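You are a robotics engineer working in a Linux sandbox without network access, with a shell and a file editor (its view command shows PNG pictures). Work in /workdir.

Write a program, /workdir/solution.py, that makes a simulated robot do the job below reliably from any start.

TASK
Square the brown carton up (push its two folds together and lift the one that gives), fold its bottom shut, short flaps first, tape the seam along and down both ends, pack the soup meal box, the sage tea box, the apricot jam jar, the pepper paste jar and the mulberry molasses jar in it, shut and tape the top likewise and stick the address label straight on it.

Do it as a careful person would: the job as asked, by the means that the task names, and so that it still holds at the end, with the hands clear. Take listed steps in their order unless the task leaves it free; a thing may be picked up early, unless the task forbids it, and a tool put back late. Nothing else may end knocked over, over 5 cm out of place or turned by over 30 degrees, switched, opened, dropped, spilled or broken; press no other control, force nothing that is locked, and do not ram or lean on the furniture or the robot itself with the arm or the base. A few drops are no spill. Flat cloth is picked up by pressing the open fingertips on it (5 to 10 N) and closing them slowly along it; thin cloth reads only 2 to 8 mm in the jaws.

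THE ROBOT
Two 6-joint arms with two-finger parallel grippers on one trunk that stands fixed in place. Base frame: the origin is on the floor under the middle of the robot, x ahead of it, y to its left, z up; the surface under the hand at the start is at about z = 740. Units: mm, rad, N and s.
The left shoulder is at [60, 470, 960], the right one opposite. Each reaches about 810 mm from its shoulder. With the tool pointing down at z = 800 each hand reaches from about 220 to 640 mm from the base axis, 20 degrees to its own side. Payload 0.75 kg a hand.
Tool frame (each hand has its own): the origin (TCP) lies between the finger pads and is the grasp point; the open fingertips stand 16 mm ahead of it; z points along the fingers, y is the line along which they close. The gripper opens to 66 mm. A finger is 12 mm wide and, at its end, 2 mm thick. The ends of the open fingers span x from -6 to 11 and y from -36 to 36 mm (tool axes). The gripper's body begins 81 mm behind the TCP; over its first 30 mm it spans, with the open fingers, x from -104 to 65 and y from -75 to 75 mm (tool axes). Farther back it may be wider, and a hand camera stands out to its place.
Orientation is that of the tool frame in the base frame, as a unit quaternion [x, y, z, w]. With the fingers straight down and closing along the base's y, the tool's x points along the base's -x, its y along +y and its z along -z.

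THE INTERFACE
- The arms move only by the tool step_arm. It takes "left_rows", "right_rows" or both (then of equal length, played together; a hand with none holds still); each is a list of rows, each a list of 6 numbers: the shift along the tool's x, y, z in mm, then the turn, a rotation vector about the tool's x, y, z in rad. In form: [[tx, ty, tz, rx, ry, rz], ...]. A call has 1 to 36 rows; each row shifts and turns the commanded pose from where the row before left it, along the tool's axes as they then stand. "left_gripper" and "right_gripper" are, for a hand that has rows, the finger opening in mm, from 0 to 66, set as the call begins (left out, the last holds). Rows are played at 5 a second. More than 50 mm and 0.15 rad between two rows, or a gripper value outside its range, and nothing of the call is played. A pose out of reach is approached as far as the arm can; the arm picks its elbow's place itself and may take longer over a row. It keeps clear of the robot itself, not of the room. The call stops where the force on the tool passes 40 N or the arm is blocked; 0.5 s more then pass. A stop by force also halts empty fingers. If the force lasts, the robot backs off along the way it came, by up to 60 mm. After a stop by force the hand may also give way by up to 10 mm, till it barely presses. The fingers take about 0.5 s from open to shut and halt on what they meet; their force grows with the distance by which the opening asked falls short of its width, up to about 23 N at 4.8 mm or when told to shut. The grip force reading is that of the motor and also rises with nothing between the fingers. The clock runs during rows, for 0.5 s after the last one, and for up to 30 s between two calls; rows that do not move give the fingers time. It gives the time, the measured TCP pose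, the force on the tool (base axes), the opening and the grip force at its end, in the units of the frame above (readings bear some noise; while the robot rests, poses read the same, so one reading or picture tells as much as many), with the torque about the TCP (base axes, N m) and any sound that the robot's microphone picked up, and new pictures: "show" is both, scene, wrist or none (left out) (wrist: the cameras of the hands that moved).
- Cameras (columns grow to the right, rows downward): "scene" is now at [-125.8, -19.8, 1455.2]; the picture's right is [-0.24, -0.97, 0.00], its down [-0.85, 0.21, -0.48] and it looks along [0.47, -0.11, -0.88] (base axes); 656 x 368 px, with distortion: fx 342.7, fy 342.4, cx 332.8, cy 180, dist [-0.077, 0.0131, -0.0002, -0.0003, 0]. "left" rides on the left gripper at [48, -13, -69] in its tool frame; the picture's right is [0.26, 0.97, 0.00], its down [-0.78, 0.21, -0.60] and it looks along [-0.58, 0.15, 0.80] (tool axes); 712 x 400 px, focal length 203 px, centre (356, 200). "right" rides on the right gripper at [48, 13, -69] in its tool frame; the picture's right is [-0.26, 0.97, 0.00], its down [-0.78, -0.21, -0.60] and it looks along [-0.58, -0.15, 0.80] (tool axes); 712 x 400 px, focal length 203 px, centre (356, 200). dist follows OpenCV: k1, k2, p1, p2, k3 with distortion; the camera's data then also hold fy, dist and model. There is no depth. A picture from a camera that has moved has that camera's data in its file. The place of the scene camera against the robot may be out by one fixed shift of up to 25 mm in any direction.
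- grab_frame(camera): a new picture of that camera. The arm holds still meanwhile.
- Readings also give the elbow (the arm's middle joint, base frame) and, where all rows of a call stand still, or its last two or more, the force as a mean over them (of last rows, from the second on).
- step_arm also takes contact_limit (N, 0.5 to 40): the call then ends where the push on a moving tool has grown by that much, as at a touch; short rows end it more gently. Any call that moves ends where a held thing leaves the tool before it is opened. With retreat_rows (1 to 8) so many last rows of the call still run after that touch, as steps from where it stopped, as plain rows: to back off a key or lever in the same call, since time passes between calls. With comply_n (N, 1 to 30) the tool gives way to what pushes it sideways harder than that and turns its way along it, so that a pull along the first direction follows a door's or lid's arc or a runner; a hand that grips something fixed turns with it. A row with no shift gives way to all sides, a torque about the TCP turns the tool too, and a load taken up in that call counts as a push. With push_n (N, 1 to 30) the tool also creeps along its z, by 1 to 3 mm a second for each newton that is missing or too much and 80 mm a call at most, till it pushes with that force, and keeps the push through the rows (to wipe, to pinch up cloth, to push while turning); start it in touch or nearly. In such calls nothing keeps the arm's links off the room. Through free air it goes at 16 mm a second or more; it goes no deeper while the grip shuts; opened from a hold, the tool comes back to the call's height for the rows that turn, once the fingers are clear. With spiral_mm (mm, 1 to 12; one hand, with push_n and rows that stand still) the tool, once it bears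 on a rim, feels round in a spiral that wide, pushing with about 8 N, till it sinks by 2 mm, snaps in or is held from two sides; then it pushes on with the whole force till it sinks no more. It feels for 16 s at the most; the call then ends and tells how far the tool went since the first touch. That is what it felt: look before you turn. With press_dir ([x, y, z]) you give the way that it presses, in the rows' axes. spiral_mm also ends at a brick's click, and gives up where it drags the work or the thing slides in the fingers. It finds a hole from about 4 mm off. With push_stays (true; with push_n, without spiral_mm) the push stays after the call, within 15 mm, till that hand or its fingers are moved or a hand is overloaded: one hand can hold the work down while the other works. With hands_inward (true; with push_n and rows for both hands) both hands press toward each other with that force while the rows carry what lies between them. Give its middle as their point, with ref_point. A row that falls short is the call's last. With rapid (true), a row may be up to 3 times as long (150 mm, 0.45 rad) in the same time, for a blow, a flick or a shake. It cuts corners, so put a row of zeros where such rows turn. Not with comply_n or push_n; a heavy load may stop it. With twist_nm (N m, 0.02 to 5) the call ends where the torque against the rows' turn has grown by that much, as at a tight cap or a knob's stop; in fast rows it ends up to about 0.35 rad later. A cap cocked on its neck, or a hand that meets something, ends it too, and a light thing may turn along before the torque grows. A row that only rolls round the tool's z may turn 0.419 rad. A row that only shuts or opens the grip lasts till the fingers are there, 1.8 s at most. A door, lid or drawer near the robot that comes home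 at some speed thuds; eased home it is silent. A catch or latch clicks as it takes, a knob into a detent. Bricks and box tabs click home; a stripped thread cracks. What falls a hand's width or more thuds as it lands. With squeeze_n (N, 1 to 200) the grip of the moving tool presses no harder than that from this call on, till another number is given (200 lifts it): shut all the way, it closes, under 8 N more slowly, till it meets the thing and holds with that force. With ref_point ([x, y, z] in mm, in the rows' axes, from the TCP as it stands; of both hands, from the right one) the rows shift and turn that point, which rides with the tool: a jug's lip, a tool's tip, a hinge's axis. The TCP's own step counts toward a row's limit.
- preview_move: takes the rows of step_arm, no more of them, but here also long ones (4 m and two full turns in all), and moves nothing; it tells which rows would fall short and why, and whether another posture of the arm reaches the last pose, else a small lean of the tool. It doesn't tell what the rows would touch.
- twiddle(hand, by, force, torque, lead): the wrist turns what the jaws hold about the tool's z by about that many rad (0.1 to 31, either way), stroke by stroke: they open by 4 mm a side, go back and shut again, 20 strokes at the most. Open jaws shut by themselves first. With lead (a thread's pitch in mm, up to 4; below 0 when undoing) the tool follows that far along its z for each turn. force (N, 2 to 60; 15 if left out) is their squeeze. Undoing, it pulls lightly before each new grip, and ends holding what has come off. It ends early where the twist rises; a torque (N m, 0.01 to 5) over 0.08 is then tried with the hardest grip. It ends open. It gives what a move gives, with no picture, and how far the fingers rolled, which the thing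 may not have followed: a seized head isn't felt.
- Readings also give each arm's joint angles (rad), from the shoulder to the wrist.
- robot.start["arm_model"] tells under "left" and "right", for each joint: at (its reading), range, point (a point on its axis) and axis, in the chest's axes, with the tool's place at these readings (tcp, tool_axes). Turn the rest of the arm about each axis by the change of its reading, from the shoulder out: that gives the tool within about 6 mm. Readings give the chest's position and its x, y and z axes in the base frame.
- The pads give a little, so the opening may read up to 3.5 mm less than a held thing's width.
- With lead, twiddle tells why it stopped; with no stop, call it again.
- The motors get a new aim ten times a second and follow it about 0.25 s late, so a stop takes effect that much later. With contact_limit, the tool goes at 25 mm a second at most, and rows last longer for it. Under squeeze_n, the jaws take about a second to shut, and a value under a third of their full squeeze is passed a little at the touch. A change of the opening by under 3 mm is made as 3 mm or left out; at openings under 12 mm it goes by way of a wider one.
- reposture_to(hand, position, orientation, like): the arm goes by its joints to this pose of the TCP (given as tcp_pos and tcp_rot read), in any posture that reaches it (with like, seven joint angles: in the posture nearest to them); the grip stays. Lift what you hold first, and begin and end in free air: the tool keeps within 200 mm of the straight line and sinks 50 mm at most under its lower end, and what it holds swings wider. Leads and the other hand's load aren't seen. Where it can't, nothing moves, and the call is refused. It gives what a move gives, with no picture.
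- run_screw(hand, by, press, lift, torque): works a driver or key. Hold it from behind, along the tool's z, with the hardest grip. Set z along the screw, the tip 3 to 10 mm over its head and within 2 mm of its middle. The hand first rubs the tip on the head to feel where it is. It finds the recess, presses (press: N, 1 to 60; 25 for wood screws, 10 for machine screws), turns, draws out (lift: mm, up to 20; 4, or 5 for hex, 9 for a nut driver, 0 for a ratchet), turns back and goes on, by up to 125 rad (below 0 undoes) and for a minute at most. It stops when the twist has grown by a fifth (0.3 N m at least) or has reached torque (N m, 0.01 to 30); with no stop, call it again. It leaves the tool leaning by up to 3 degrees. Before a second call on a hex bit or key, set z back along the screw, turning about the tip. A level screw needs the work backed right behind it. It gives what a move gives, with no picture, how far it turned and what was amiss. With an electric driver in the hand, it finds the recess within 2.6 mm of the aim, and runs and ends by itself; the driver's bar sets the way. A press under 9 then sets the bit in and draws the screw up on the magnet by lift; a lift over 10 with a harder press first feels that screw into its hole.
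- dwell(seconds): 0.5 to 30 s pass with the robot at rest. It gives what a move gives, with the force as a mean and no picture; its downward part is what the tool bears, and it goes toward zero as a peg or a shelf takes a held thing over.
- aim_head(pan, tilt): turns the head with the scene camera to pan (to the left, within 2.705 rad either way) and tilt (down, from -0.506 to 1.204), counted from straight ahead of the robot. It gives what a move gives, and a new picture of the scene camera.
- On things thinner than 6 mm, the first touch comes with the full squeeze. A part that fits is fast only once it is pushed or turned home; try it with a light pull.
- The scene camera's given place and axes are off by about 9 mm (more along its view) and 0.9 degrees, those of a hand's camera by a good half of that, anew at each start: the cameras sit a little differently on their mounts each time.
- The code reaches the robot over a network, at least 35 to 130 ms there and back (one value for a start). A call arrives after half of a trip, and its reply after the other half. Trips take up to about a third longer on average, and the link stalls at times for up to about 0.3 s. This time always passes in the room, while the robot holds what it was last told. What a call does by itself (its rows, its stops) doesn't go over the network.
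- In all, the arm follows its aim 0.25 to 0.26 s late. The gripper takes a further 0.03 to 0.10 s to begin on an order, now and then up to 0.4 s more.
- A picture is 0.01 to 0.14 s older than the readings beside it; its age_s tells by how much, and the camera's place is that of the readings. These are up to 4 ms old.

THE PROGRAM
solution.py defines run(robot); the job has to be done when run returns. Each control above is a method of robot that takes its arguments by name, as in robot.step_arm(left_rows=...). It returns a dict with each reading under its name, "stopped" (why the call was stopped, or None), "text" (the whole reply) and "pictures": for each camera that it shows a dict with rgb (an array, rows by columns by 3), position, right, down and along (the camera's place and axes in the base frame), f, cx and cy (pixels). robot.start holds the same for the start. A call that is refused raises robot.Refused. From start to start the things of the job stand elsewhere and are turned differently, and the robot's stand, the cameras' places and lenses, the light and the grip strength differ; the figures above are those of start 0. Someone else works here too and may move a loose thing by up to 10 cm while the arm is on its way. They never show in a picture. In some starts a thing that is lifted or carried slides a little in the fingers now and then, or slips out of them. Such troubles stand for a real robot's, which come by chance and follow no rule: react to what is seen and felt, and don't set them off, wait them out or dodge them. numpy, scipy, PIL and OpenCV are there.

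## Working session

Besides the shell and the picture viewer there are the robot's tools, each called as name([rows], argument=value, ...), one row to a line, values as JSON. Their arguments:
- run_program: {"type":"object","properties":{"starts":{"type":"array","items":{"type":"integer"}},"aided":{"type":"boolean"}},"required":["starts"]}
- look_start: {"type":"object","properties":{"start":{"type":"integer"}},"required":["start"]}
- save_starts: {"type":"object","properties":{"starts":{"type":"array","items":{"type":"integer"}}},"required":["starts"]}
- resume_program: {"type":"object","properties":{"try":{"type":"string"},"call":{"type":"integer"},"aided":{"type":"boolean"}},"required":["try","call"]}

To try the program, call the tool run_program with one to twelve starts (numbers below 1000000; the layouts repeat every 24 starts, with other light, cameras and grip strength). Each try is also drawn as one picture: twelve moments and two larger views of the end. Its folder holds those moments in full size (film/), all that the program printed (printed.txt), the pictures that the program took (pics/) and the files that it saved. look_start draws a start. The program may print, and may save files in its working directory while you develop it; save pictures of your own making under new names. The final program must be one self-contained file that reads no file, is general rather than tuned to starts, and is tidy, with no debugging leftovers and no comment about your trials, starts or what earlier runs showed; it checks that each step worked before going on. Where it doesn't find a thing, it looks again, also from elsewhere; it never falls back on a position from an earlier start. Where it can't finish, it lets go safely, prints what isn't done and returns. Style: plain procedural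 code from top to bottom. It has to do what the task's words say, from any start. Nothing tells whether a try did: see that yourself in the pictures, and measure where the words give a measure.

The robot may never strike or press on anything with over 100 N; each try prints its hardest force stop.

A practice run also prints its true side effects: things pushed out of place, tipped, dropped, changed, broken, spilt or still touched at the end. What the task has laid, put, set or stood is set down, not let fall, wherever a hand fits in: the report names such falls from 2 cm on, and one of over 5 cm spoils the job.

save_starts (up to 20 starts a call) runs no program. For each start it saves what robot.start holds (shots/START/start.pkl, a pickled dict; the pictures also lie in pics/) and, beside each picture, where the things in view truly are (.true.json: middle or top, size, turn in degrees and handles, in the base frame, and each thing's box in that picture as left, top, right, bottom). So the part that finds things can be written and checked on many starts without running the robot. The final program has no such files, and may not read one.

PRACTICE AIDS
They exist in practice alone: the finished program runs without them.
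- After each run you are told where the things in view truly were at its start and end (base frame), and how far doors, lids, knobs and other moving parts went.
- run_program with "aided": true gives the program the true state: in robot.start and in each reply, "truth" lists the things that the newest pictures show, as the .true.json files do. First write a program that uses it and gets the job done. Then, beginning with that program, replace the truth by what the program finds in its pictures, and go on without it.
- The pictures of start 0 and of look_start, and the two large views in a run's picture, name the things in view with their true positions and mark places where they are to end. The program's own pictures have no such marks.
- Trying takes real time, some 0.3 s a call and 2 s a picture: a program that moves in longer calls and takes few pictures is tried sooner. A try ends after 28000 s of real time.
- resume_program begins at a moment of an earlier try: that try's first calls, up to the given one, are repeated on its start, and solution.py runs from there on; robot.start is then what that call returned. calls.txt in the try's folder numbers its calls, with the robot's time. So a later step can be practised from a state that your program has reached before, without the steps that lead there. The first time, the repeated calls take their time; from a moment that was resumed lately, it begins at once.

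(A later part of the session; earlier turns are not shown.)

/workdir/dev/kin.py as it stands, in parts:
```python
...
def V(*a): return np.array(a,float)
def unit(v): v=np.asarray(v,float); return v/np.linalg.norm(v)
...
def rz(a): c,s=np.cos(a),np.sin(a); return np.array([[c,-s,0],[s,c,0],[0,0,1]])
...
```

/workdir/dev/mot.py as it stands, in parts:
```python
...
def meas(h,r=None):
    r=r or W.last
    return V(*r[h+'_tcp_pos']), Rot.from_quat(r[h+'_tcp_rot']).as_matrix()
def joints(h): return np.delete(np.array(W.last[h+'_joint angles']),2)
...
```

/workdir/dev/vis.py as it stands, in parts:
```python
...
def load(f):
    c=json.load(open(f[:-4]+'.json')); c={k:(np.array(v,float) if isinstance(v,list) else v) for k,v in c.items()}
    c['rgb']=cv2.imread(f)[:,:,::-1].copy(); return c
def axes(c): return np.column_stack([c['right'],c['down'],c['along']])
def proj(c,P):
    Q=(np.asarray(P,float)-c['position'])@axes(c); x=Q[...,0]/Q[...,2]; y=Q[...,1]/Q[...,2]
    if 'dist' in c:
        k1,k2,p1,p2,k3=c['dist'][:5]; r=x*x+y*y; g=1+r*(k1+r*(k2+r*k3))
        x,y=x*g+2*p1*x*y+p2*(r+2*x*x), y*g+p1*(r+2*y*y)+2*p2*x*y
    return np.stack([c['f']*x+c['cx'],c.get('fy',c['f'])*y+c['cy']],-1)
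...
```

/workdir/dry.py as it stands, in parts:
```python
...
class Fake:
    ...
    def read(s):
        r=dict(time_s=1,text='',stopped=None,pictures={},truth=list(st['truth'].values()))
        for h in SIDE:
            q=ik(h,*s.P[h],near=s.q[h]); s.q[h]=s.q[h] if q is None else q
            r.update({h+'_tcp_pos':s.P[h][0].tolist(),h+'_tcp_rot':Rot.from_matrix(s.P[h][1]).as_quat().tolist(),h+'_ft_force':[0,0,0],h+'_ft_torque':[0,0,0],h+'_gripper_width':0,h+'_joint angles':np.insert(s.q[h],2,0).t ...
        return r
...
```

```bash
cd /workdir; cat > dev/edge.py <<'E'
from vis import *
def sample(F,uv):
    uv=np.asarray(uv,np.float32)-0.5
    return cv2.remap(F,uv[...,0],uv[...,1],cv2.INTER_LINEAR,borderMode=cv2.BORDER_CONSTANT,borderValue=float('nan'))
def feats(c):
    if 'F' not in c:
        im=cv2.GaussianBlur(c['rgb'].astype(np.float32),(0,0),0.7)
        c['F']=im[...,0]-im[...,1]; c['S']=im.sum(2)+20
    return c['F'],c['S']
def outline(poly,step=10,skip=6):
    """points and tangents along a closed counter-clockwise polygon"""
    P=[];Tn=[]
    for a,b in poly:
        a,b=V(*a),V(*b); L=np.linalg.norm(b-a); t=np.linspace(skip,L-skip,max(2,int(L/step)))
        P+=[a+(b-a)*x/L for x in t]; Tn+=[(b-a)/L]*len(t)
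    return np.array(P),np.array(Tn)
def search(c,P,Tn,reach):
    F,S=feats(c)
    uv=proj(c,P); t=proj(c,P+Tn)-uv; t/=np.linalg.norm(t,axis=1)[:,None]; n=np.c_[-t[:,1],t[:,0]]
    s=np.arange(-reach-4,reach+5)
    g=uv[:,None]+n[:,None]*s[None,:,None]
    f=np.mean([sample(F,g+t[:,None]*k) for k in(-1,0,1)],0); b=sample(S,g)
    d=f[:,3:-5]-f[:,5:-3]; ch=f/b
    ok=(ch[:,1:-7]>0.06)&(ch[:,7:-1]<0.0)&(b[:,7:-1]>150)
    sc=np.nan_to_num(d*ok)*(1-0.3*np.abs(s[4:-4])/reach)
    k=np.clip(sc.argmax(1),1,sc.shape[1]-2); i=np.arange(len(k))
    a0,a1,a2=d[i,k-1],d[i,k],d[i,k+1]
    off=s[4:-4][k]+np.clip(0.5*(a0-a2)/np.minimum(a0-2*a1+a2,-1e-3),-1,1)
    good=(sc[i,k]>6)&np.isfinite(off)&(((P-c['position'])@c['along'])>40)
    return uv+n*np.nan_to_num(off)[:,None],n,good
def moved(c,p):
    R=Rot.from_rotvec(p[3:]).as_matrix(); feats(c)
    return dict(c,position=c['position']+p[:3],right=R@c['right'],down=R@c['down'],along=R@c['along'])
def fit(views,p,sig,reaches=(30,20,12,8,5,3,3),ret=False):
    """views(p) -> list of (camera, points, tangents)"""
    p0=p.copy(); p=p.copy()
    for reach in reaches:
        found=[search(c,P,Tn,reach) for c,P,Tn in views(p)]
        def res(p): return np.concatenate([((proj(c,P)-uv)*n).sum(1)[g] for (c,P,Tn),(uv,n,g) in zip(views(p),found)])
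        for it in range(3):
            r=res(p); J=np.column_stack([(res(p+np.eye(len(p))[i]*sig[i]*1e-3)-r)*1e3 for i in range(len(p))])
            w=1/(1+(r/(0.25*reach))**2)/max(1,0.15*reach)**2
            H=J.T@(J*w[:,None])+np.eye(len(p))
            p=p-sig*np.linalg.solve(H,J.T@(w*r)+(p-p0)/sig)
    r=res(p)
    return p,r,np.linalg.inv(H)*np.outer(sig,sig),found
def flat(c,yaw,m=np.zeros(8)):
    """outline of the flat carton; c: middle of the front wall"""
    Z=rz(np.radians(yaw+90)); a=126.5
    seg=[((-a+m[0],-263,751),(-a+m[0],-114,751)),((-a+m[1],-106,743),(-a+m[1],110,742)),((a+m[2],110,744),(a+m[2],-36,744)),((a+m[3],-42,753),(a+m[3],-262,753)),((a,-263+m[4],752),(-a,-263+m[4],752)),((-a,113+m[5],746),(a,113+m[5],746))]
    P,Tn=outline([(b,a) for a,b in seg])
    return P@Z.T+V(c[0],c[1],0),Tn@Z.T
E
cat > tmp/cal1.py <<'E'
import sys; sys.path.insert(0,'/workdir/dev')
from edge import *
import glob,pickle
out=[]
for s,(x,y,yaw) in {0:(395,-225,-90),5:(517,-196,-84),10:(380,-197,-94)}.items():
    ims=[]
    for f in sorted(glob.glob(f'runs/075_start{s}/im/*[lr].png')):
        c=load(f); P,Tn=flat((x,y),yaw); h='left' if f[-5]=='l' else 'right'
        rd=json.load(open(f[:-5]+'.true'))['read']
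        p,r,cov,found=fit(lambda p:[(moved(c,p),P,Tn)],np.zeros(6),V(20,20,20,.1,.1,.1))
        out.append(dict(s=s,h=h,f=f,p=p,cov=cov,n=len(r),rms=np.sqrt(np.mean(r**2)),q=np.delete(rd[h+'_joint angles'],2),rd=rd))
        if s==0: print(f[-8:],p[:3],np.degrees(p[3:]),len(r),'%.2f'%out[-1]['rms'],np.sqrt(np.diag(cov))[:3],out[-1]['q'])
        im=c['rgb'][:,:,::-1].copy()
        for u in proj(c,P): cv2.circle(im,tuple(u.astype(int)),1,(255,0,0),-1)
        for u,g in zip(proj(moved(c,p),P),found[0][2]): cv2.circle(im,tuple(u.astype(int)),1,(0,255,255) if g else (0,0,255),-1)
        ims.append(cv2.resize(im,None,fx=.6,fy=.6,interpolation=cv2.INTER_AREA))
    if s==0: cv2.imwrite('tmp/m.png',np.vstack([np.hstack(ims[i:i+3]) for i in (2,8,26)]))
pickle.dump(out,open('tmp/cal1.pkl','wb'))
E
python3 tmp/cal1.py
```

```text
000l.png [ 8.8 -6.3  9.3] [ 1.8 -0.3 -0.4] 47 0.98 [16.7 14.4 16.2] [0.9 0.4 1.2 0.  1.6 0.9]
000r.png [11.2 11.7  7.9] [-0.5  1.2 -0.3] 103 0.70 [3.9 3.  3.1] [0.9 0.2 1.4 0.  1.6 0.9]
005r.png [ 5.9 -8.8  4.2] [2.5 0.9 0.7] 94 0.84 [3.8 3.4 1.8] [ 0.8 -0.3  2.2 -0.7  1.4 -1.3]
008r.png [ 4.3 -9.2 -2. ] [ 0.2  1.2 -0.6] 109 1.08 [2.6 1.4 1.3] [-0.5 -0.1  2.2  1.   1.3  0.5]
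011r.png [-15.4   2.5  14.4] [ 0.3 -4.1  0.1] 100 1.16 [1.8 1.7 1.6] [ 0.3  0.4  1.5 -0.3  1.4 -2.4]
014r.png [3.  4.2 0.8] [1.3 0.3 0. ] 50 0.56 [2.7 1.8 0.5] [ 0.6  0.2  2.  -0.3  0.8 -1.5]
017r.png [12.4 -1.8  7.8] [-0.7  2.4 -0.5] 82 0.75 [1.3 1.4 0.4] [ 0.2 -0.2  2.4  0.7  0.9  1.3]
020r.png [ 8.3 12.7 -0.1] [-0.   1.4 -0. ] 93 1.36 [2.4 1.3 0.9] [ 1.   0.4  1.4 -0.6  1.5 -1.6]
023r.png [ 3.6 13.2  5.8] [-0.8 -0.8  1.7] 65 1.61 [1.7 3.1 0.6] [ 0.4  0.3  1.7  0.   1.1 -2.5]
026r.png [0.4 8.  5.7] [ 0.2 -0.2  0.1] 66 0.59 [2.1 3.5 2.2] [ 0.6 -0.3  2.6 -0.1  0.5 -1.2]
029r.png [  4.2 -13.9   0.9] [ 0.8  1.4 -0.2] 99 0.81 [3.3 1.2 1.8] [-0.6 -0.5  2.6  1.   1.   1.6]
032r.png [19.3 -0.   7.8] [-0.4  3.2 -0.5] 73 0.60 [2.1 2.2 0.4] [ 0.3 -0.2  2.2  0.5  1.1  1.7]
035r.png [-5.5 -3.7 -1.8] [-0.3 -2.1 -0.2] 85 1.02 [10.3  1.9  6.3] [ 0.  -0.2  2.1 -0.1  1.3 -0.7]
038r.png [7.8 6.5 9.5] [1.  1.1 0.5] 68 1.26 [3.5 8.3 4.1] [ 1.   0.1  1.7 -0.4  1.5 -2.3]
041r.png [ 3.   2.8 10.5] [ 0.   1.  -0.3] 83 1.04 [1.3 2.4 1.1] [ 0.7 -0.4  2.5 -0.1  0.5  1.3]
044r.png [-7.  15.8 -2.4] [-0.4 -0.9  0.5] 104 1.02 [4.4 1.4 1.8] [ 1.   0.7  1.  -0.8  1.8 -2.5]
047r.png [  1.3 -10.5   2.1] [ 1.1 -0.1 -0.3] 92 0.54 [2.8 0.7 1.3] [-0.  -0.4  2.5  0.4  0.4 -2.4]
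050r.png [ 7.  13.1  2. ] [-0.1  2.4  0.4] 93 0.76 [4.1 1.2 1.7] [ 1.2  0.3  1.7 -1.1  1.4 -2.7]
053r.png [13.2 -2.6 13.1] [-0.3  2.  -0.7] 115 0.84 [2.1 3.1 1.3] [ 0.1 -0.6  2.3  0.5  1.2  1. ]
056r.png [16.6 -7.8 -3.9] [ 0.1  2.4 -0.6] 77 0.96 [8.6 2.2 1.3] [-0.4  0.1  1.7  0.5  1.8  1.2]
059r.png [22.2  5.3 13.7] [0.6 4.1 0.3] 68 0.54 [6.5 2.  3.4] [ 1.   0.4  1.6 -0.4  1.6 -0.6]
062r.png [-12.6  -4.6   6.6] [ 0.6 -1.5  0.2] 74 1.16 [3.  3.6 1.1] [ 0.6 -0.2  2.1  0.1  0.9  0.4]
065r.png [-2.8 19.2  7.5] [-1.5 -0.9 -0.6] 80 1.28 [3.6 5.1 1.9] [ 0.4  0.3  1.3  0.1  1.4 -2.5]
068r.png [ 7.3 -2.4 -4.8] [ 0.2  0.  -0.2] 74 0.82 [3.5 4.  1.8] [-0.3  0.2  1.9  0.6  1.7 -2. ]
072l.png [-2.5  4.6 -0.6] [ 0.9 -1.5 -0.8] 106 0.88 [4.  0.9 1.9] [ 0.9  0.6  1.1  0.4  1.1 -0.3]
075l.png [ 1.7 13.5  6.5] [-0.8 -0.9 -0.6] 84 0.58 [3.6 1.6 3.1] [ 1.3  0.8  0.7 -0.5  1.1 -1.1]
078l.png [-4.4  4.9 -2.9] [ 0.7 -1.8 -2.3] 98 0.57 [2.1 0.8 1.3] [ 0.9  0.4  1.8  0.7  0.5 -2. ]
081l.png [ 4.2  9.9 -1.9] [-0.3 -1.4 -1.6] 102 0.61 [3.6 0.8 1.8] [ 1.1  0.6  1.1 -0.2  1.  -1.1]
084l.png [ 0.6 -0.2 -0.6] [ 1.5 -0.7 -1.1] 84 0.84 [3.6 0.7 1.2] [ 0.8  0.7  1.   0.4  1.  -0.4]
087l.png [-13.9   3.1   6. ] [ 0.3 -3.6 -1.5] 96 0.72 [5.  1.2 1.3] [ 1.2  0.6  1.2 -0.7  1.  -1.7]
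090l.png [-2.9 -2.8 -6.8] [ 0.6 -2.1 -2.2] 60 0.57 [ 7.6  8.7 14.5] [ 0.8  0.7  1.3  0.2  0.7 -1.1]
093l.png [-3.9  5.   1.2] [ 0.4 -2.  -0.9] 82 0.75 [2.6 0.9 1.8] [ 1.   0.8  0.7 -0.   1.6 -0. ]
096l.png [-1.9  3.4  0.1] [ 0.8 -2.1 -1.3] 98 1.00 [3.1 0.5 1.1] [ 1.   0.8  0.9  0.2  1.  -1.3]
099l.png [4.1 2.3 5.1] [ 0.8 -0.1 -0.4] 79 0.88 [8.8 1.2 2.4] [ 1.   0.8  0.6  0.   1.2 -0.2]
102l.png [-10.7   1.5  -0.5] [ 1.2 -2.5 -1.4] 72 0.73 [2.4 1.2 1.7] [ 0.9  0.6  1.4  0.3  0.9 -0.1]
105l.png [-8.   3.9  3.3] [ 0.6 -2.3 -1.8] 56 0.78 [7.8 1.1 4.7] [1.1 0.5 1.4 0.1 1.  0.9]
108l.png [-0.7  7.8 -8.7] [ 0.1 -1.8 -1.7] 97 0.67 [3.7 1.1 3. ] [ 0.9  0.5  1.2  0.1  0.6 -1.9]
111l.png [-4.6 -0.4 -1.9] [ 0.4 -2.1 -1.8] 89 0.81 [2.4 0.7 2.3] [ 1.   0.4  1.6  0.2  0.6 -2.2]
114l.png [2.2 3.7 5.6] [ 0.4 -1.  -1. ] 95 0.67 [4.6 1.4 1.9] [ 1.2  0.6  1.  -0.4  1.  -1.2]
117l.png [  0.6   2.  -20.3] [-0.2 -1.  -2.7] 93 0.51 [3.1 0.8 4.1] [0.7 0.7 1.4 1.7 0.8 1.1]
120l.png [-7.3  2.2 -2.8] [ 0.2 -2.2 -1.9] 110 0.86 [1.4 1.  3.5] [1.1 0.3 1.6 0.5 0.5 0.4]
123l.png [-0.3 -2.8 -0.7] [ 0.3 -0.7 -2.9] 86 0.59 [3.8 1.1 3.2] [ 1.1  0.3  2.  -2.1  0.4  0.7]
126l.png [0.3 8.8 6.3] [-0.1 -1.1 -0.6] 103 0.55 [2.2 1.8 3. ] [1.2 0.7 0.7 0.2 1.1 0.6]
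129l.png [-4.6  7.4 -0.2] [ 0.5 -2.1 -1.3] 91 0.45 [2.5 0.6 1.3] [ 1.   0.6  1.1  0.1  1.  -0.9]
132l.png [-7.2  9.8 -5.7] [ 0.  -3.1 -1.5] 83 0.74 [2.3 0.9 2.4] [ 0.9  1.   0.6  0.7  0.6 -2.6]
135l.png [-6.5  4.4 -9. ] [ 0.5 -1.9 -1.1] 104 0.86 [3.2 1.1 2.7] [0.8 0.6 1.3 1.  1.1 1.1]
```

View /workdir/tmp/m.png

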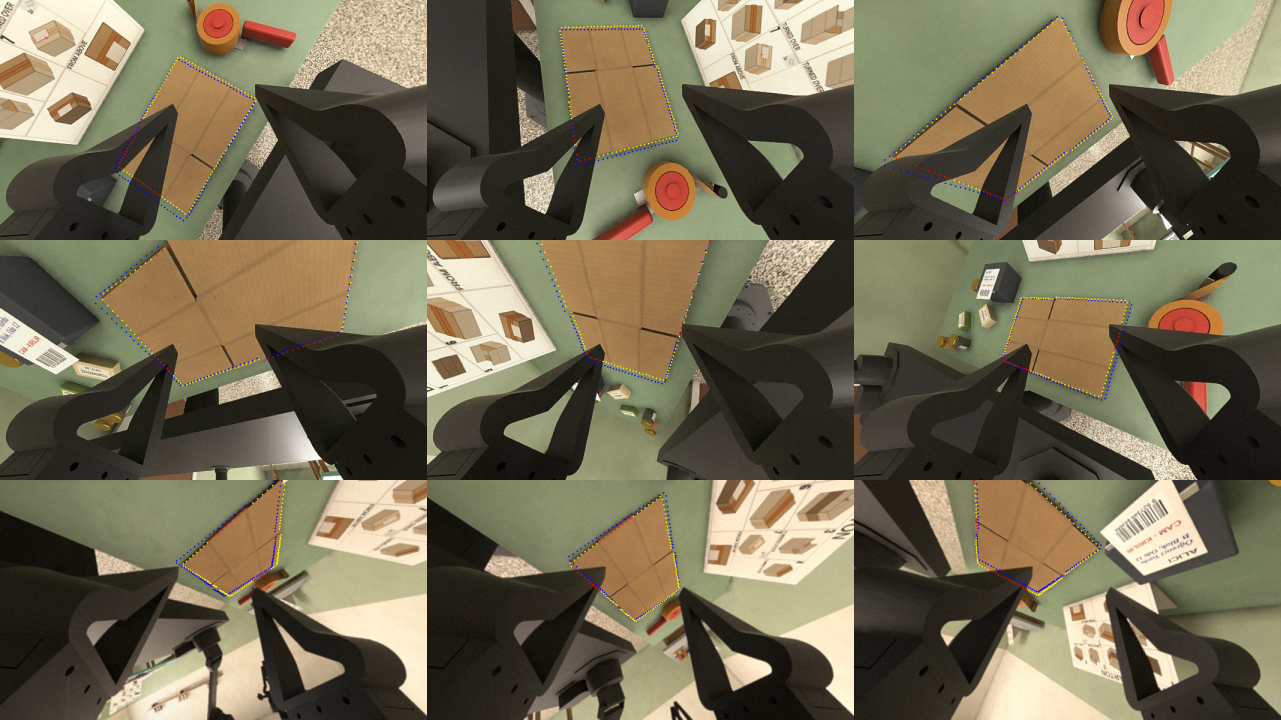

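```bash
cd /workdir; cat > tmp/sfm.py <<'E'
import sys; sys.path.insert(0,'/workdir/dev')
from edge import *
import glob,pickle,itertools
from scipy.optimize import least_squares
from scipy.sparse import lil_matrix
s=int(sys.argv[1])
fs=sorted(glob.glob(f'runs/075_start{s}/im/*[lrs].png')); cams=[load(f) for f in fs]
sift=cv2.SIFT_create(1500,contrastThreshold=0.03,enable_precise_upscale=True)
for c in cams:
    g=cv2.cvtColor(c['rgb'],cv2.COLOR_RGB2GRAY)
    m=(cv2.erode(cv2.medianBlur(g,7),np.ones((7,7)))>62).astype(np.uint8)
    k,d=sift.detectAndCompute(g,m); c['uv']=np.array([x.pt for x in k])+0.5; c['d']=np.sqrt(d/d.sum(1,keepdims=True)); c['ray']=ray(c,c['uv'])
bf=cv2.BFMatcher(); obs=[]
for i,j in itertools.combinations(range(len(cams)),2):
    a,b=cams[i],cams[j]
    if np.linalg.norm(a['position']-b['position'])<40: continue
    m=np.array([(x.queryIdx,x.trainIdx) for x,y in bf.knnMatch(a['d'],b['d'],2) if x.distance<0.72*y.distance]).reshape(-1,2)
    if len(m)<12: continue
    ra,rb=a['ray'][m[:,0]],b['ray'][m[:,1]]; t=unit(b['position']-a['position'])
    n=np.cross(t,ra); n/=np.linalg.norm(n,axis=1)[:,None]
    m=m[np.abs((n*rb).sum(1))/np.linalg.norm(rb,axis=1)<0.12]
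    if len(m)<12: continue
    xa,xb=(a['ray'][m[:,0]]@axes(a))[:,:2],(b['ray'][m[:,1]]@axes(b))[:,:2]
    E,inl=cv2.findEssentialMat(xa,xb,np.eye(3),cv2.RANSAC,0.999,1.0/200)
    if inl is None or inl.sum()<12: continue
    obs+=[(i,x,j,y) for x,y in m[inl[:,0]>0]]
par={}
def find(x):
    while par.setdefault(x,x)!=x: par[x]=par[par[x]]; x=par[x]
    return x
for i,x,j,y in obs: par[find((i,x))]=find((j,y))
tr={}
for x in list(par): tr.setdefault(find(x),[]).append(x)
tr=[t for t in tr.values() if len({i for i,_ in t})==len(t) and len(t)>=3]
print(len(obs),'matches',len(tr),'tracks',np.bincount([i for t in tr for i,_ in t],minlength=len(cams)))
for c in cams: c.pop('d'); c.pop('rgb')
pickle.dump((fs,cams,tr),open(f'tmp/sfm{s}.pkl','wb'))
E
time (for s in 0 5; do python3 tmp/sfm.py $s & done; wait; python3 tmp/sfm.py 10)
```

```text
7133 matches 599 tracks [  5  71   0  64  25  31   0   0   0   9   0   0   3   0  57   0  35  23  43  62   0   0  18  67   0   0 180  46  51 121 188  66 104 144  51 103 157  69 202   6 209 145 154 196 107 143  19  53  62]
9630 matches 574 tracks [  0 144   5 117  76  63  60  69 108  20  24  55 160  38  73  13  46 119  76  49  25 189  29   0 143 103  92  45  69  49  25  60  20  38  33  68  73  70  78  38  52  44  45  44   0  48  70  54 112]
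7949 matches 567 tracks [ 12 105  10  56   0  52   5   0  44  20   9  11  31  51  23  70  25  41  40  14  30   1  53  14  67 101  17 106 109  41  71  14 131  89  94  20 138  52  75 102 142 111  12 125 113  31  83 106  57]
real	0m44.599s
user	1m0.405s
sys	0m2.988s
```

```bash
cd /workdir; cat > tmp/ba.py <<'E'
import sys; sys.path.insert(0,'/workdir/dev')
from edge import *
import pickle, scipy.sparse as sp, scipy.sparse.linalg as sl
np.set_printoptions(precision=2)
out={}
for s,(x,y,yaw) in {0:(395,-225,-90),5:(517,-196,-84),10:(380,-197,-94)}.items():
    fs,cams,tr=pickle.load(open(f'tmp/sfm{s}.pkl','rb')); N=len(cams)
    kind=np.array(['lrs'.index(f[-5]) for f in fs])
    ci=np.array([i for t in tr for i,_ in t]); pi=np.array([k for k,t in enumerate(tr) for _ in t])
    xy=np.array([(cams[i]['ray'][j]@axes(cams[i]))[:2] for t in tr for i,j in t]); f=np.array([c['f'] for c in cams])
    R0=np.array([axes(c) for c in cams]); O0=np.array([c['position'] for c in cams])
    # edges
    P,Tn=flat((x,y),yaw); E=[]
    seg=np.cumsum(np.r_[0,np.linalg.norm(np.diff(P,axis=0),axis=1)>13.5]); Nn=np.cross(Tn,[0,0,1])
    for i,fn in enumerate(fs):
        c=load(fn); p,r,cov,found=fit(lambda p:[(moved(c,p),P,Tn)],np.zeros(6),V(15,15,15,.05,.05,.05))
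        uv,n,g=found[0]
        if g.sum()<20: continue
        for k in np.nonzero(g)[0]:
            out_side=(c['position']-P[k])@Nn[k]>0
            E.append((i,k,*(ray(c,uv[k])@axes(c))[:2],*n[k],seg[k]*2+out_side))
    E=np.array(E); ei,ek,es=E[:,0].astype(int),E[:,1].astype(int),E[:,6].astype(int); NS=2*(seg.max()+1)
    X=np.zeros((len(tr),3))
    for k,t in enumerate(tr):
        A=np.eye(3)*1e-4; b=A@(cams[t[0][0]]['position']+unit(cams[t[0][0]]['ray'][t[0][1]])*600)
        for i,j in t:
            d=unit(cams[i]['ray'][j]); M=np.eye(3)-np.outer(d,d); A=A+M; b=b+M@cams[i]['position']
        X[k]=np.linalg.solve(A,b)
    p=np.zeros((N,6)); K=np.zeros((3,4)); S=np.zeros((NS,2))
    def pr(p,K,Q,ci):
        R=Rot.from_rotvec(p[:,3:]).as_matrix()@R0
        q=np.einsum('nji,nj->ni',R[ci],Q-(O0+p[:,:3])[ci]); u=q[:,:2]/np.maximum(q[:,2:],20); k=K[kind[ci]]
        return u*(1+k[:,:1]+k[:,1:2]*(u*u).sum(1,keepdims=True))+k[:,2:]
    def res(p,K,X,S):
        a=(pr(p,K,X[pi],ci)-xy)*f[ci,None]
        b=((pr(p,K,P[ek]+S[es,:1]*Nn[ek]+S[es,1:]*V(0,0,1),ei)-E[:,2:4])*E[:,4:6]).sum(1)*f[ei]
        return np.r_[a.ravel(),b]
    rc=np.r_[np.repeat(ci,2),ei]; M=len(rc); n2=2*len(ci)
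    for it,sc in enumerate([20,10,6,4,3,2,1.5,1,1,.7,.7,.6,.6,.6,.6,.6]):
        r=res(p,K,X,S); rows=[];cols=[];vals=[]
        def add(d,col,rws=np.arange(M)): rows.append(rws); cols.append(col); vals.append(d[rws])
        for j in range(6): e=np.eye(6)[j]*1e-5; add((res(p+e,K,X,S)-r)/1e-5,rc*6+j)
        for j in range(4): e=np.eye(4)[j]*1e-5; add((res(p,K+e,X,S)-r)/1e-5,6*N+kind[rc]*4+j)
        for j in range(2): e=np.eye(2)[j]*1e-3; add((res(p,K,X,S+e)-r)/1e-3,6*N+12+es*2+j,np.arange(n2,M))
        for j in range(3): e=np.eye(3)[j]*1e-3; add((res(p,K,X+e,S)-r)/1e-3,6*N+12+2*NS+np.repeat(pi,2)*3+j,np.arange(n2))
        J=sp.csr_matrix((np.concatenate(vals),(np.concatenate(rows),np.concatenate(cols))),shape=(M,6*N+12+2*NS+X.size))
        w=1/(1+(r/sc)**2)/sc**2; w[n2:]*=0.3
        pw=np.r_[np.tile(1/V(15,15,15,.05,.05,.05)**2,N),np.tile(1/V(.03,.02,.01,.01)**2,3),np.tile(1/V(1,2)**2,NS),np.full(X.size,1e-5)]
        H=(J.T@sp.diags(w)@J+sp.diags(pw)).tocsc(); g=J.T@(w*r)+pw*np.r_[p.ravel(),K.ravel(),S.ravel(),X.ravel()*0]
        lu=sl.splu(H); d=-lu.solve(g)
        p+=d[:6*N].reshape(N,6); K+=d[6*N:6*N+12].reshape(3,4); S+=d[6*N+12:6*N+12+2*NS].reshape(-1,2); X+=d[6*N+12+2*NS:].reshape(-1,3)
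    cov=lu.solve(np.eye(H.shape[0])[:,:6*N])[:6*N]
    r=res(p,K,X,S); print(s,'med',np.median(np.abs(r[:n2])),np.median(np.abs(r[n2:])),'K',(K*100).round(1).tolist()); print(S.reshape(-1,4).round(1).tolist())
    out[s]=[dict(f=fn,p=p[i],cov=cov[6*i:6*i+6,6*i:6*i+6],c=cams[i],rd=json.load(open(fn[:-5]+'.true'))['read']) for i,fn in enumerate(fs)]
    print('scene',[(o['p'][:3].round(1).tolist(),np.degrees(o['p'][3:]).round(2).tolist()) for o in out[s] if o['f'][-5]=='s'])
pickle.dump(out,open('tmp/ba.pkl','wb'))
E
time python3 tmp/ba.py
```

```text
0 med 0.1592060353454228 0.1963595144636092 K [[-0.1, -0.1, -0.1, 0.1], [-0.3, -0.2, -0.0, -0.0], [-1.2, 0.1, -0.1, -0.2]]
[[0.8, 0.5, 1.2, -1.1], [0.6, 2.4, 0.9, -0.3], [0.7, 2.1, 0.1, 0.0], [2.9, -2.7, 0.4, 0.0], [-2.0, -2.4, -1.8, 0.7], [-1.4, -1.6, -2.3, -1.4]]
scene [([-3.7, 1.2, -1.8], [0.08, 0.68, -0.92]), ([-2.9, -1.1, -1.1], [0.26, 0.62, -0.92]), ([-2.7, -0.6, -1.7], [0.25, 0.6, -0.94])]
5 med 0.15783211406248637 0.19616499383186242 K [[-0.1, -0.0, -0.1, -0.0], [0.0, 0.0, 0.0, 0.0], [-1.2, 0.2, -0.3, -0.0]]
[[0.8, 0.4, 1.2, -1.2], [1.0, 1.0, 0.7, -2.0], [0.4, 4.9, 0.0, 0.0], [3.2, -0.9, 0.0, 0.0], [-1.6, -0.6, -1.4, -2.9], [-1.2, 0.2, -2.4, 0.3]]
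scene [([-7.1, -6.4, -4.8], [-0.14, -1.12, -0.3]), ([-5.2, -5.6, -3.3], [-0.39, -1.02, -0.45]), ([-5.6, -6.7, -2.5], [-0.35, -0.98, -0.39])]
10 med 0.13813053677249107 0.1948346849440924 K [[-0.2, -0.0, 0.1, -0.0], [-0.3, 0.0, 0.3, -0.1], [-2.5, -0.6, 0.1, -0.2]]
[[0.0, 0.0, 0.0, 0.0], [0.0, 0.0, 0.7, 0.4], [-0.3, 2.1, 0.0, 0.0], [1.4, -1.1, 0.0, 0.0], [-1.6, -1.0, 0.1, -0.4], [-0.2, -1.0, -0.5, -1.6]]
scene [([-1.9, -16.5, 17.6], [-0.32, 0.83, -0.2]), ([-2.4, -16.7, 21.6], [-0.21, 0.99, -0.28]), ([-3.0, -16.2, 20.8], [-0.21, 0.94, -0.31])]
real	0m30.387s
user	0m31.506s
sys	0m0.568s
```

```bash
cd /workdir; cat > tmp/jm.py <<'E'
import sys; sys.path.insert(0,'/workdir/dev')
from edge import *
import pickle
np.set_printoptions(precision=2)
out=pickle.load(open('tmp/ba.pkl','rb'))
def grav(h,q):
    def U(q):
        p,R,e,w=fk(h,q,True); return 9.81e-3*(0.8*e[2]+0.6*w[2]+0.9*(p-R[:,2]*130)[2])
    return np.array([(U(q+np.eye(6)[i]*1e-4)-U(q))/1e-4 for i in range(6)])
D=[]
for s in out:
  for o in out[s]:
    if o['f'][-5]=='s': continue
    h='left' if o['f'][-5]=='l' else 'right'; q=np.delete(o['rd'][h+'_joint angles'],2); p,R=fk(h,q); J=jac(h,q); arm=o['c']['position']-p
    Jc=np.vstack([J[:3]*1000+np.cross(J[3:].T,arm).T,J[3:]]); Mt=np.block([[R,np.zeros((3,3))],[np.zeros((3,3)),R]])
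    D.append(dict(s=s,h=h,q=q,J=Jc,M=Mt,y=o['p'],cov=o['cov'],g=grav(h,q),f=o['f'][-8:],arm=arm,dp=p-o['rd'][h+'_tcp_pos']))
print('fk vs read',np.abs([d['dp'] for d in D]).max(0))
keys=[(s,h) for s in out for h in SIDE]
def solve(shared,sig_sh,per=None,sig_per=(),show=True):
    A=[];Y=[];Wt=[]; npz=12+len(sig_per)
    for d in D:
        k=keys.index((d['s'],d['h'])); B=np.zeros((6,npz*len(keys)))
        B[:,k*npz:k*npz+12]=np.c_[d['J'],d['M']]
        if per: B[:,k*npz+12:(k+1)*npz]=per(d)
        A.append(np.c_[B,shared(d)]); Y.append(d['y']); Wt.append(np.linalg.inv(np.linalg.cholesky(d['cov']+np.diag(V(.7,.7,.7,.002,.002,.002)**2))))
    sig=np.r_[np.tile(np.r_[[.03]*6,5,5,5,.01,.01,.01,sig_per],len(keys)),sig_sh]
    w=np.ones(len(D))
    for it in range(5):
        a=np.vstack([W_@B*x for W_,B,x in zip(Wt,A,w)]); y=np.concatenate([W_@y*x for W_,y,x in zip(Wt,Y,w)])
        x=np.linalg.solve(a.T@a+np.diag(1/sig**2),a.T@y)
        r=np.array([y-B@x for y,B in zip(Y,A)]); chi=np.array([np.linalg.norm(W_@e) for W_,e in zip(Wt,r)]); w=1/np.sqrt(1+(chi/5)**2)
    good=np.array([np.sqrt(np.trace(d['cov'][:3,:3]))<3 for d in D])
    print('chi med %.2f'%np.median(chi),'rms pos',np.sqrt((r[good,:3]**2).mean(0)),'deg',np.degrees(np.sqrt((r[good,3:]**2).mean(0))),good.sum())
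    if show:
        for i,k in enumerate(keys): v=x[i*npz:(i+1)*npz]; print(k,np.degrees(v[:6]),v[6:9],np.degrees(v[9:12]),np.degrees(v[12:]))
    print('shared',np.degrees(x[npz*len(keys):])); return r,good
if __name__=='__main__':
    r=np.array([d['y'] for d in D]); print('raw',r[:,:3].std(0),np.degrees(r[:,3:].std(0)))
    solve(lambda d:np.zeros((6,0)),[])
    solve(lambda d:d['J']*d['g'],[.03]*6)
    r,good=solve(lambda d:np.c_[d['J']*d['g'],d['J']*np.tanh(d['g']/.1)],[.03]*12)
E
python3 tmp/jm.py
```

```text
fk vs read [1.05 0.77 0.96]
raw [6.22 5.28 4.88] [1.5  2.77 2.84]
chi med 2.45 rms pos [1.81 1.84 1.61] deg [0.2  0.2  0.15] 114
(0, 'left') [ 0.89  0.08 -0.16 -2.8   0.08  0.13] [ 2.85 -2.74 -7.38] [ 0.19 -0.12 -0.01] []
(0, 'right') [ 0.08 -0.16  0.49  0.15 -1.13  0.24] [ 1.43  0.2  -4.97] [ 0.43 -0.31  0.06] []
(5, 'left') [-0.39 -0.03  0.07 -0.01  1.52  1.15] [ 4.26  1.37 -6.44] [ 0.31 -0.38 -0.17] []
(5, 'right') [ 0.17  0.02  0.29 -0.79 -0.86 -3.26] [-3.24  0.04  1.61] [ 0.09 -0.58 -0.36] []
(10, 'left') [ 2.26 -0.6   0.77 -5.65 -1.94  0.11] [ 5.41 -2.26 -2.69] [-0.29  0.26  0.07] []
(10, 'right') [-0.92  1.08 -1.47  2.05  2.74  3.39] [ 1.52 -1.49  3.06] [0.67 0.12 0.44] []
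shared []
chi med 2.41 rms pos [1.78 1.83 1.55] deg [0.2  0.2  0.15] 114
(0, 'left') [ 0.9   0.48  0.03 -2.82  0.13  0.15] [ 2.99 -2.78 -7.96] [ 0.2  -0.13 -0.01] []
(0, 'right') [ 0.06  0.06  0.76  0.17 -1.14  0.2 ] [ 1.41  0.13 -5.14] [ 0.43 -0.32  0.05] []
(5, 'left') [-0.39  0.36  0.3   0.    1.57  1.15] [ 4.34  1.34 -6.92] [ 0.31 -0.39 -0.17] []
(5, 'right') [ 0.16  0.21  0.58 -0.76 -0.87 -3.29] [-3.15 -0.02  1.53] [ 0.11 -0.58 -0.36] []
(10, 'left') [ 2.26 -0.19  0.95 -5.66 -1.88  0.12] [ 5.51 -2.4  -3.3 ] [-0.29  0.24  0.07] []
(10, 'right') [-0.95  1.27 -1.18  2.07  2.73  3.33] [ 1.54 -1.5   3.04] [0.67 0.11 0.43] []
shared [0.   0.03 0.07 0.11 0.12 0.  ]
chi med 2.39 rms pos [1.76 1.83 1.54] deg [0.2  0.2  0.15] 114
(0, 'left') [ 0.91  0.18 -0.18 -2.82  0.13  0.16] [ 3.01 -2.78 -8.02] [ 0.2  -0.14 -0.01] []
(0, 'right') [ 0.05 -0.25  0.55  0.17 -1.13  0.19] [ 1.42  0.1  -5.13] [ 0.44 -0.33  0.05] []
(5, 'left') [-0.38  0.03  0.1  -0.    1.56  1.16] [ 4.34  1.34 -6.86] [ 0.32 -0.4  -0.17] []
(5, 'right') [ 0.17 -0.11  0.37 -0.75 -0.87 -3.29] [-3.19 -0.05  1.58] [ 0.11 -0.6  -0.36] []
(10, 'left') [ 2.27 -0.5   0.75 -5.66 -1.89  0.13] [ 5.53 -2.39 -3.31] [-0.29  0.24  0.07] []
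(10, 'right') [-0.95  0.95 -1.38  2.06  2.73  3.33] [ 1.56 -1.49  3.05] [0.68 0.11 0.43] []
shared [ 0.    0.03  0.07  0.45  0.48  0.    0.   -0.31 -0.2  -0.1  -0.1   0.  ]
```

```bash
cd /workdir; python3 - <<'E'
import re
s=open('dev/edge.py').read()
s=s[:s.index('def flat(')]+'''def flat(c,yaw):
    """outline of the flat carton; c: middle of the front wall"""
    Z=rz(np.radians(yaw+90)); a=127.8
    seg=[((-a,-261,751),(-a,-114,751)),((-a,-106,743),(-a,110,742)),((a,110,746),(a,-36,746)),((a,-42,752.5),(a,-261,752.5)),((a,-261.5,751),(-a,-261.5,751)),((-a,111.5,745),(a,111.5,745))]
    P,Tn=outline([(b,a) for a,b in seg])
    return P@Z.T+V(c[0],c[1],0),Tn@Z.T
def truecam(c,h,q,k):
    """hand camera c read at joints q; k: 6 joint offsets, mount shift and turn"""
    p,R=fk(h,q); p2,R2=fk(h,q+k[:6]); M=R2@Rot.from_rotvec(k[9:12]).as_matrix()@R.T; feats(c)
    return dict(c,position=p2+R2@(R.T@(c['position']-p)+k[6:9]),right=M@c['right'],down=M@c['down'],along=M@c['along'])
'''
open('dev/edge.py','w').write(s)
E
cat > tmp/cal2.py <<'E'
import sys; sys.path.insert(0,'/workdir/dev')
from edge import *
import glob,pickle,time
REF={(0,'left'):[0.89,0.08,-0.16,-2.8,0.08,0.13],(0,'right'):[0.08,-0.16,0.49,0.15,-1.13,0.24],(5,'left'):[-0.39,-0.03,0.07,-0.01,1.52,1.15],(5,'right'):[0.17,0.02,0.29,-0.79,-0.86,-3.26],(10,'left'):[2.26,-0.6,0.77,-5.65,-1.94,0.11],(10,'right'):[-0.92,1.08,-1.47,2.05,2.74,3.39]}
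JOB={'left':[(V(350,-80,760),ori(-90,37,-90)),(V(350,-70,890),ori(-90,84)),(V(300,-150,900),ori(-33,45)),(V(400,150,770),ori(-30,0))],'right':[(V(350,-400,760),ori(90,36)),(V(350,-290,890),ori(90,84)),(V(350,-180,780),ori(90,0)),(V(340,-630,770),ori(10,15))]}
rng=np.random.default_rng(0)
for s,(x,y,yaw) in {0:(395,-225,-90),5:(517,-196,-84),10:(380,-197,-94)}.items():
    A={h:[(load(f),np.delete(json.load(open(f[:-5]+'.true'))['read'][h+'_joint angles'],2)) for f in sorted(glob.glob(f'runs/075_start{s}/im/*{h[0]}.png'))[1:]] for h in SIDE}
    for n in (22,7,7,7):
        S={h:[A[h][i] for i in rng.permutation(22)[:n]] for h in SIDE}
        def views(p):
            P,Tn=flat(p[:2],p[2]); return [(truecam(c,h,q,p[3+12*i:15+12*i]),P,Tn) for i,h in enumerate(SIDE) for c,q in S[h]]
        t=time.time()
        p,r,cov,found=fit(views,np.r_[x+15,y-15,yaw+1,np.zeros(24)],np.r_[25,25,3,np.tile([.02,.015,.015,.05,.035,.035,4,4,5,.006,.006,.006],2)],reaches=(35,20,10,5,3,3))
        print(s,n,'carton',p[:3]-(x,y,yaw),'rms %.2f'%np.sqrt(np.mean(r**2)),'%.0fs'%(time.time()-t),end=' ')
        for i,h in enumerate(SIDE):
            print(h[0],*[(fk(h,ik(h,*P)+p[3+12*i:9+12*i])[0]-fk(h,ik(h,*P)+np.radians(REF[s,h]))[0]-V(p[0]-x,p[1]-y,0)).round().astype(int) for P in JOB[h]],end=' ')
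        print()
    print('  uncal',*[(P[0]-fk(h,ik(h,*P)+np.radians(REF[s,h]))[0]).round().astype(int) for h in SIDE for P in JOB[h]])
E
python3 tmp/cal2.py; python3 - <<'E'
import json
for s in range(12):
    c=json.load(open(f'/workdir/shots/{s}/pics/000_scene.json')); l=json.load(open(f'/workdir/shots/{s}/pics/000_left.json')); print(s,c['position'],c['f'],l['f'],end=' | ')
E
```

```text
0 22 carton [ 3.2 -0.7 -0. ] rms 0.91 5s l [-1  1  0] [-1  1  0] [-2  0  1] [-1  1  0] r [-2  0  2] [-2  0  2] [-1  1  2] [-3 -1  2] 
0 7 carton [ 4.4  0.  -0. ] rms 0.90 1s l [-1  1  1] [-2  1  0] [-2  1  1] [-2  1  1] r [-2 -1  2] [-3 -1  2] [-2  1  3] [-3 -2  2] 
0 7 carton [ 2.8 -3.5 -0.2] rms 0.86 1s l [-1  2  1] [-2  2  0] [-3  2  1] [-1  2  0] r [-3  1  2] [-3  2  2] [-1  1  2] [-4  2  2] 
0 7 carton [3.  1.5 0.3] rms 1.04 1s l [ 0 -1 -1] [ 0 -1 -1] [ 0 -2 -1] [ 0 -1 -1] r [-1 -1  0] [-2 -1  0] [-2  0  1] [-1 -2  1] 
  uncal [6 1 3] [15  4  4] [ 4  4 -5] [-1  0  0] [1 2 2] [1 0 3] [ 0 -1  1] [1 1 0]
5 22 carton [-0.4  1.  -0. ] rms 0.93 6s l [0 0 0] [0 0 0] [0 0 0] [-1  0  0] r [0 0 1] [-1  0  2] [-1 -1  2] [0 0 1] 
5 7 carton [-1.3  1.5  0. ] rms 0.84 1s l [ 1 -1  1] [2 0 1] [1 0 0] [ 0 -1  1] r [0 0 2] [ 0 -1  2] [ 0 -1  2] [1 0 2] 
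5 7 carton [ 1.1  0.3 -0.2] rms 0.88 1s l [ 0  2 -1] [ 0  2 -3] [-1  1 -1] [-2  1 -1] r [-1  0  1] [-2  0  1] [-1 -1  1] [-1  0  1] 
5 7 carton [-0.6 -2.1  0. ] rms 0.88 1s l [0 2 1] [0 2 0] [-1  2  0] [-1  2  0] r [0 1 1] [1 1 1] [1 0 0] [-1  2  0] 
  uncal [ 1 -4  1] [-1 -2 -4] [-5 -7  2] [ 2 -6  0] [3 2 3] [ 4 -1  4] [-1  0  1] [1 1 1]
10 22 carton [-4.  -4.1 -0.7] rms 0.89 4s l [ 2  0 -4] [ 3  0 -3] [ 1  0 -4] [ 5 -1 -4] r [-1  1  4] [1 1 4] [ 3 -2  5] [-3  4  4] 
10 7 carton [-5.7  0.2 -0.2] rms 0.94 1s l [ 3 -1 -2] [ 3 -1 -2] [ 3 -1 -2] [ 4 -2 -1] r [1 1 2] [1 1 1] [ 2 -1  2] [2 3 2] 
10 7 carton [-2.7 -4.2 -0.8] rms 0.77 1s l [ 0  1 -2] [ 1  1 -2] [-1  1 -2] [ 3  0 -2] r [-2  1  3] [0 1 2] [ 2 -2  3] [-5  4  3] 
10 7 carton [-4.6 -3.3 -0.6] rms 0.81 2s l [ 2  0 -5] [ 3 -1 -4] [ 2  0 -5] [ 5 -1 -4] r [0 1 4] [1 1 4] [ 4 -3  5] [-2  4  4] 
  uncal [13  5  1] [33  6 13] [ 16  13 -13] [-1  6 -2] [-8 -3 -4] [-13   4  -8] [1 3 2] [-3  0  1]
0 [-125.8, -19.8, 1455.2] 342.7 202.8 | 1 [-101.4, -5.5, 1479.1] 260.5 202.8 | 2 [-103.1, -11.9, 1477.5] 345.9 202.8 | 3 [-109.2, -17.7, 1470.8] 321.3 202.8 | 4 [-99.8, -20.8, 1484.1] 299.9 202.8 | 5 [-125.7, -14.8, 1454.4] 289.7 202.8 | 6 [-101.8, -15.5, 1479.8] 330.8 202.8 | 7 [-108.7, 19.7, 1472.0] 263.8 202.8 | 8 [-100.3, 16.9, 1482.3] 319.3 202.8 | 9 [-110.3, 44.4, 1480.0] 299.5 202.8 | 10 [-96.5, -4.4, 1486.2] 328.0 202.8 | 11 [-118.9, 4.6, 1459.2] 339.6 202.8 | 
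```

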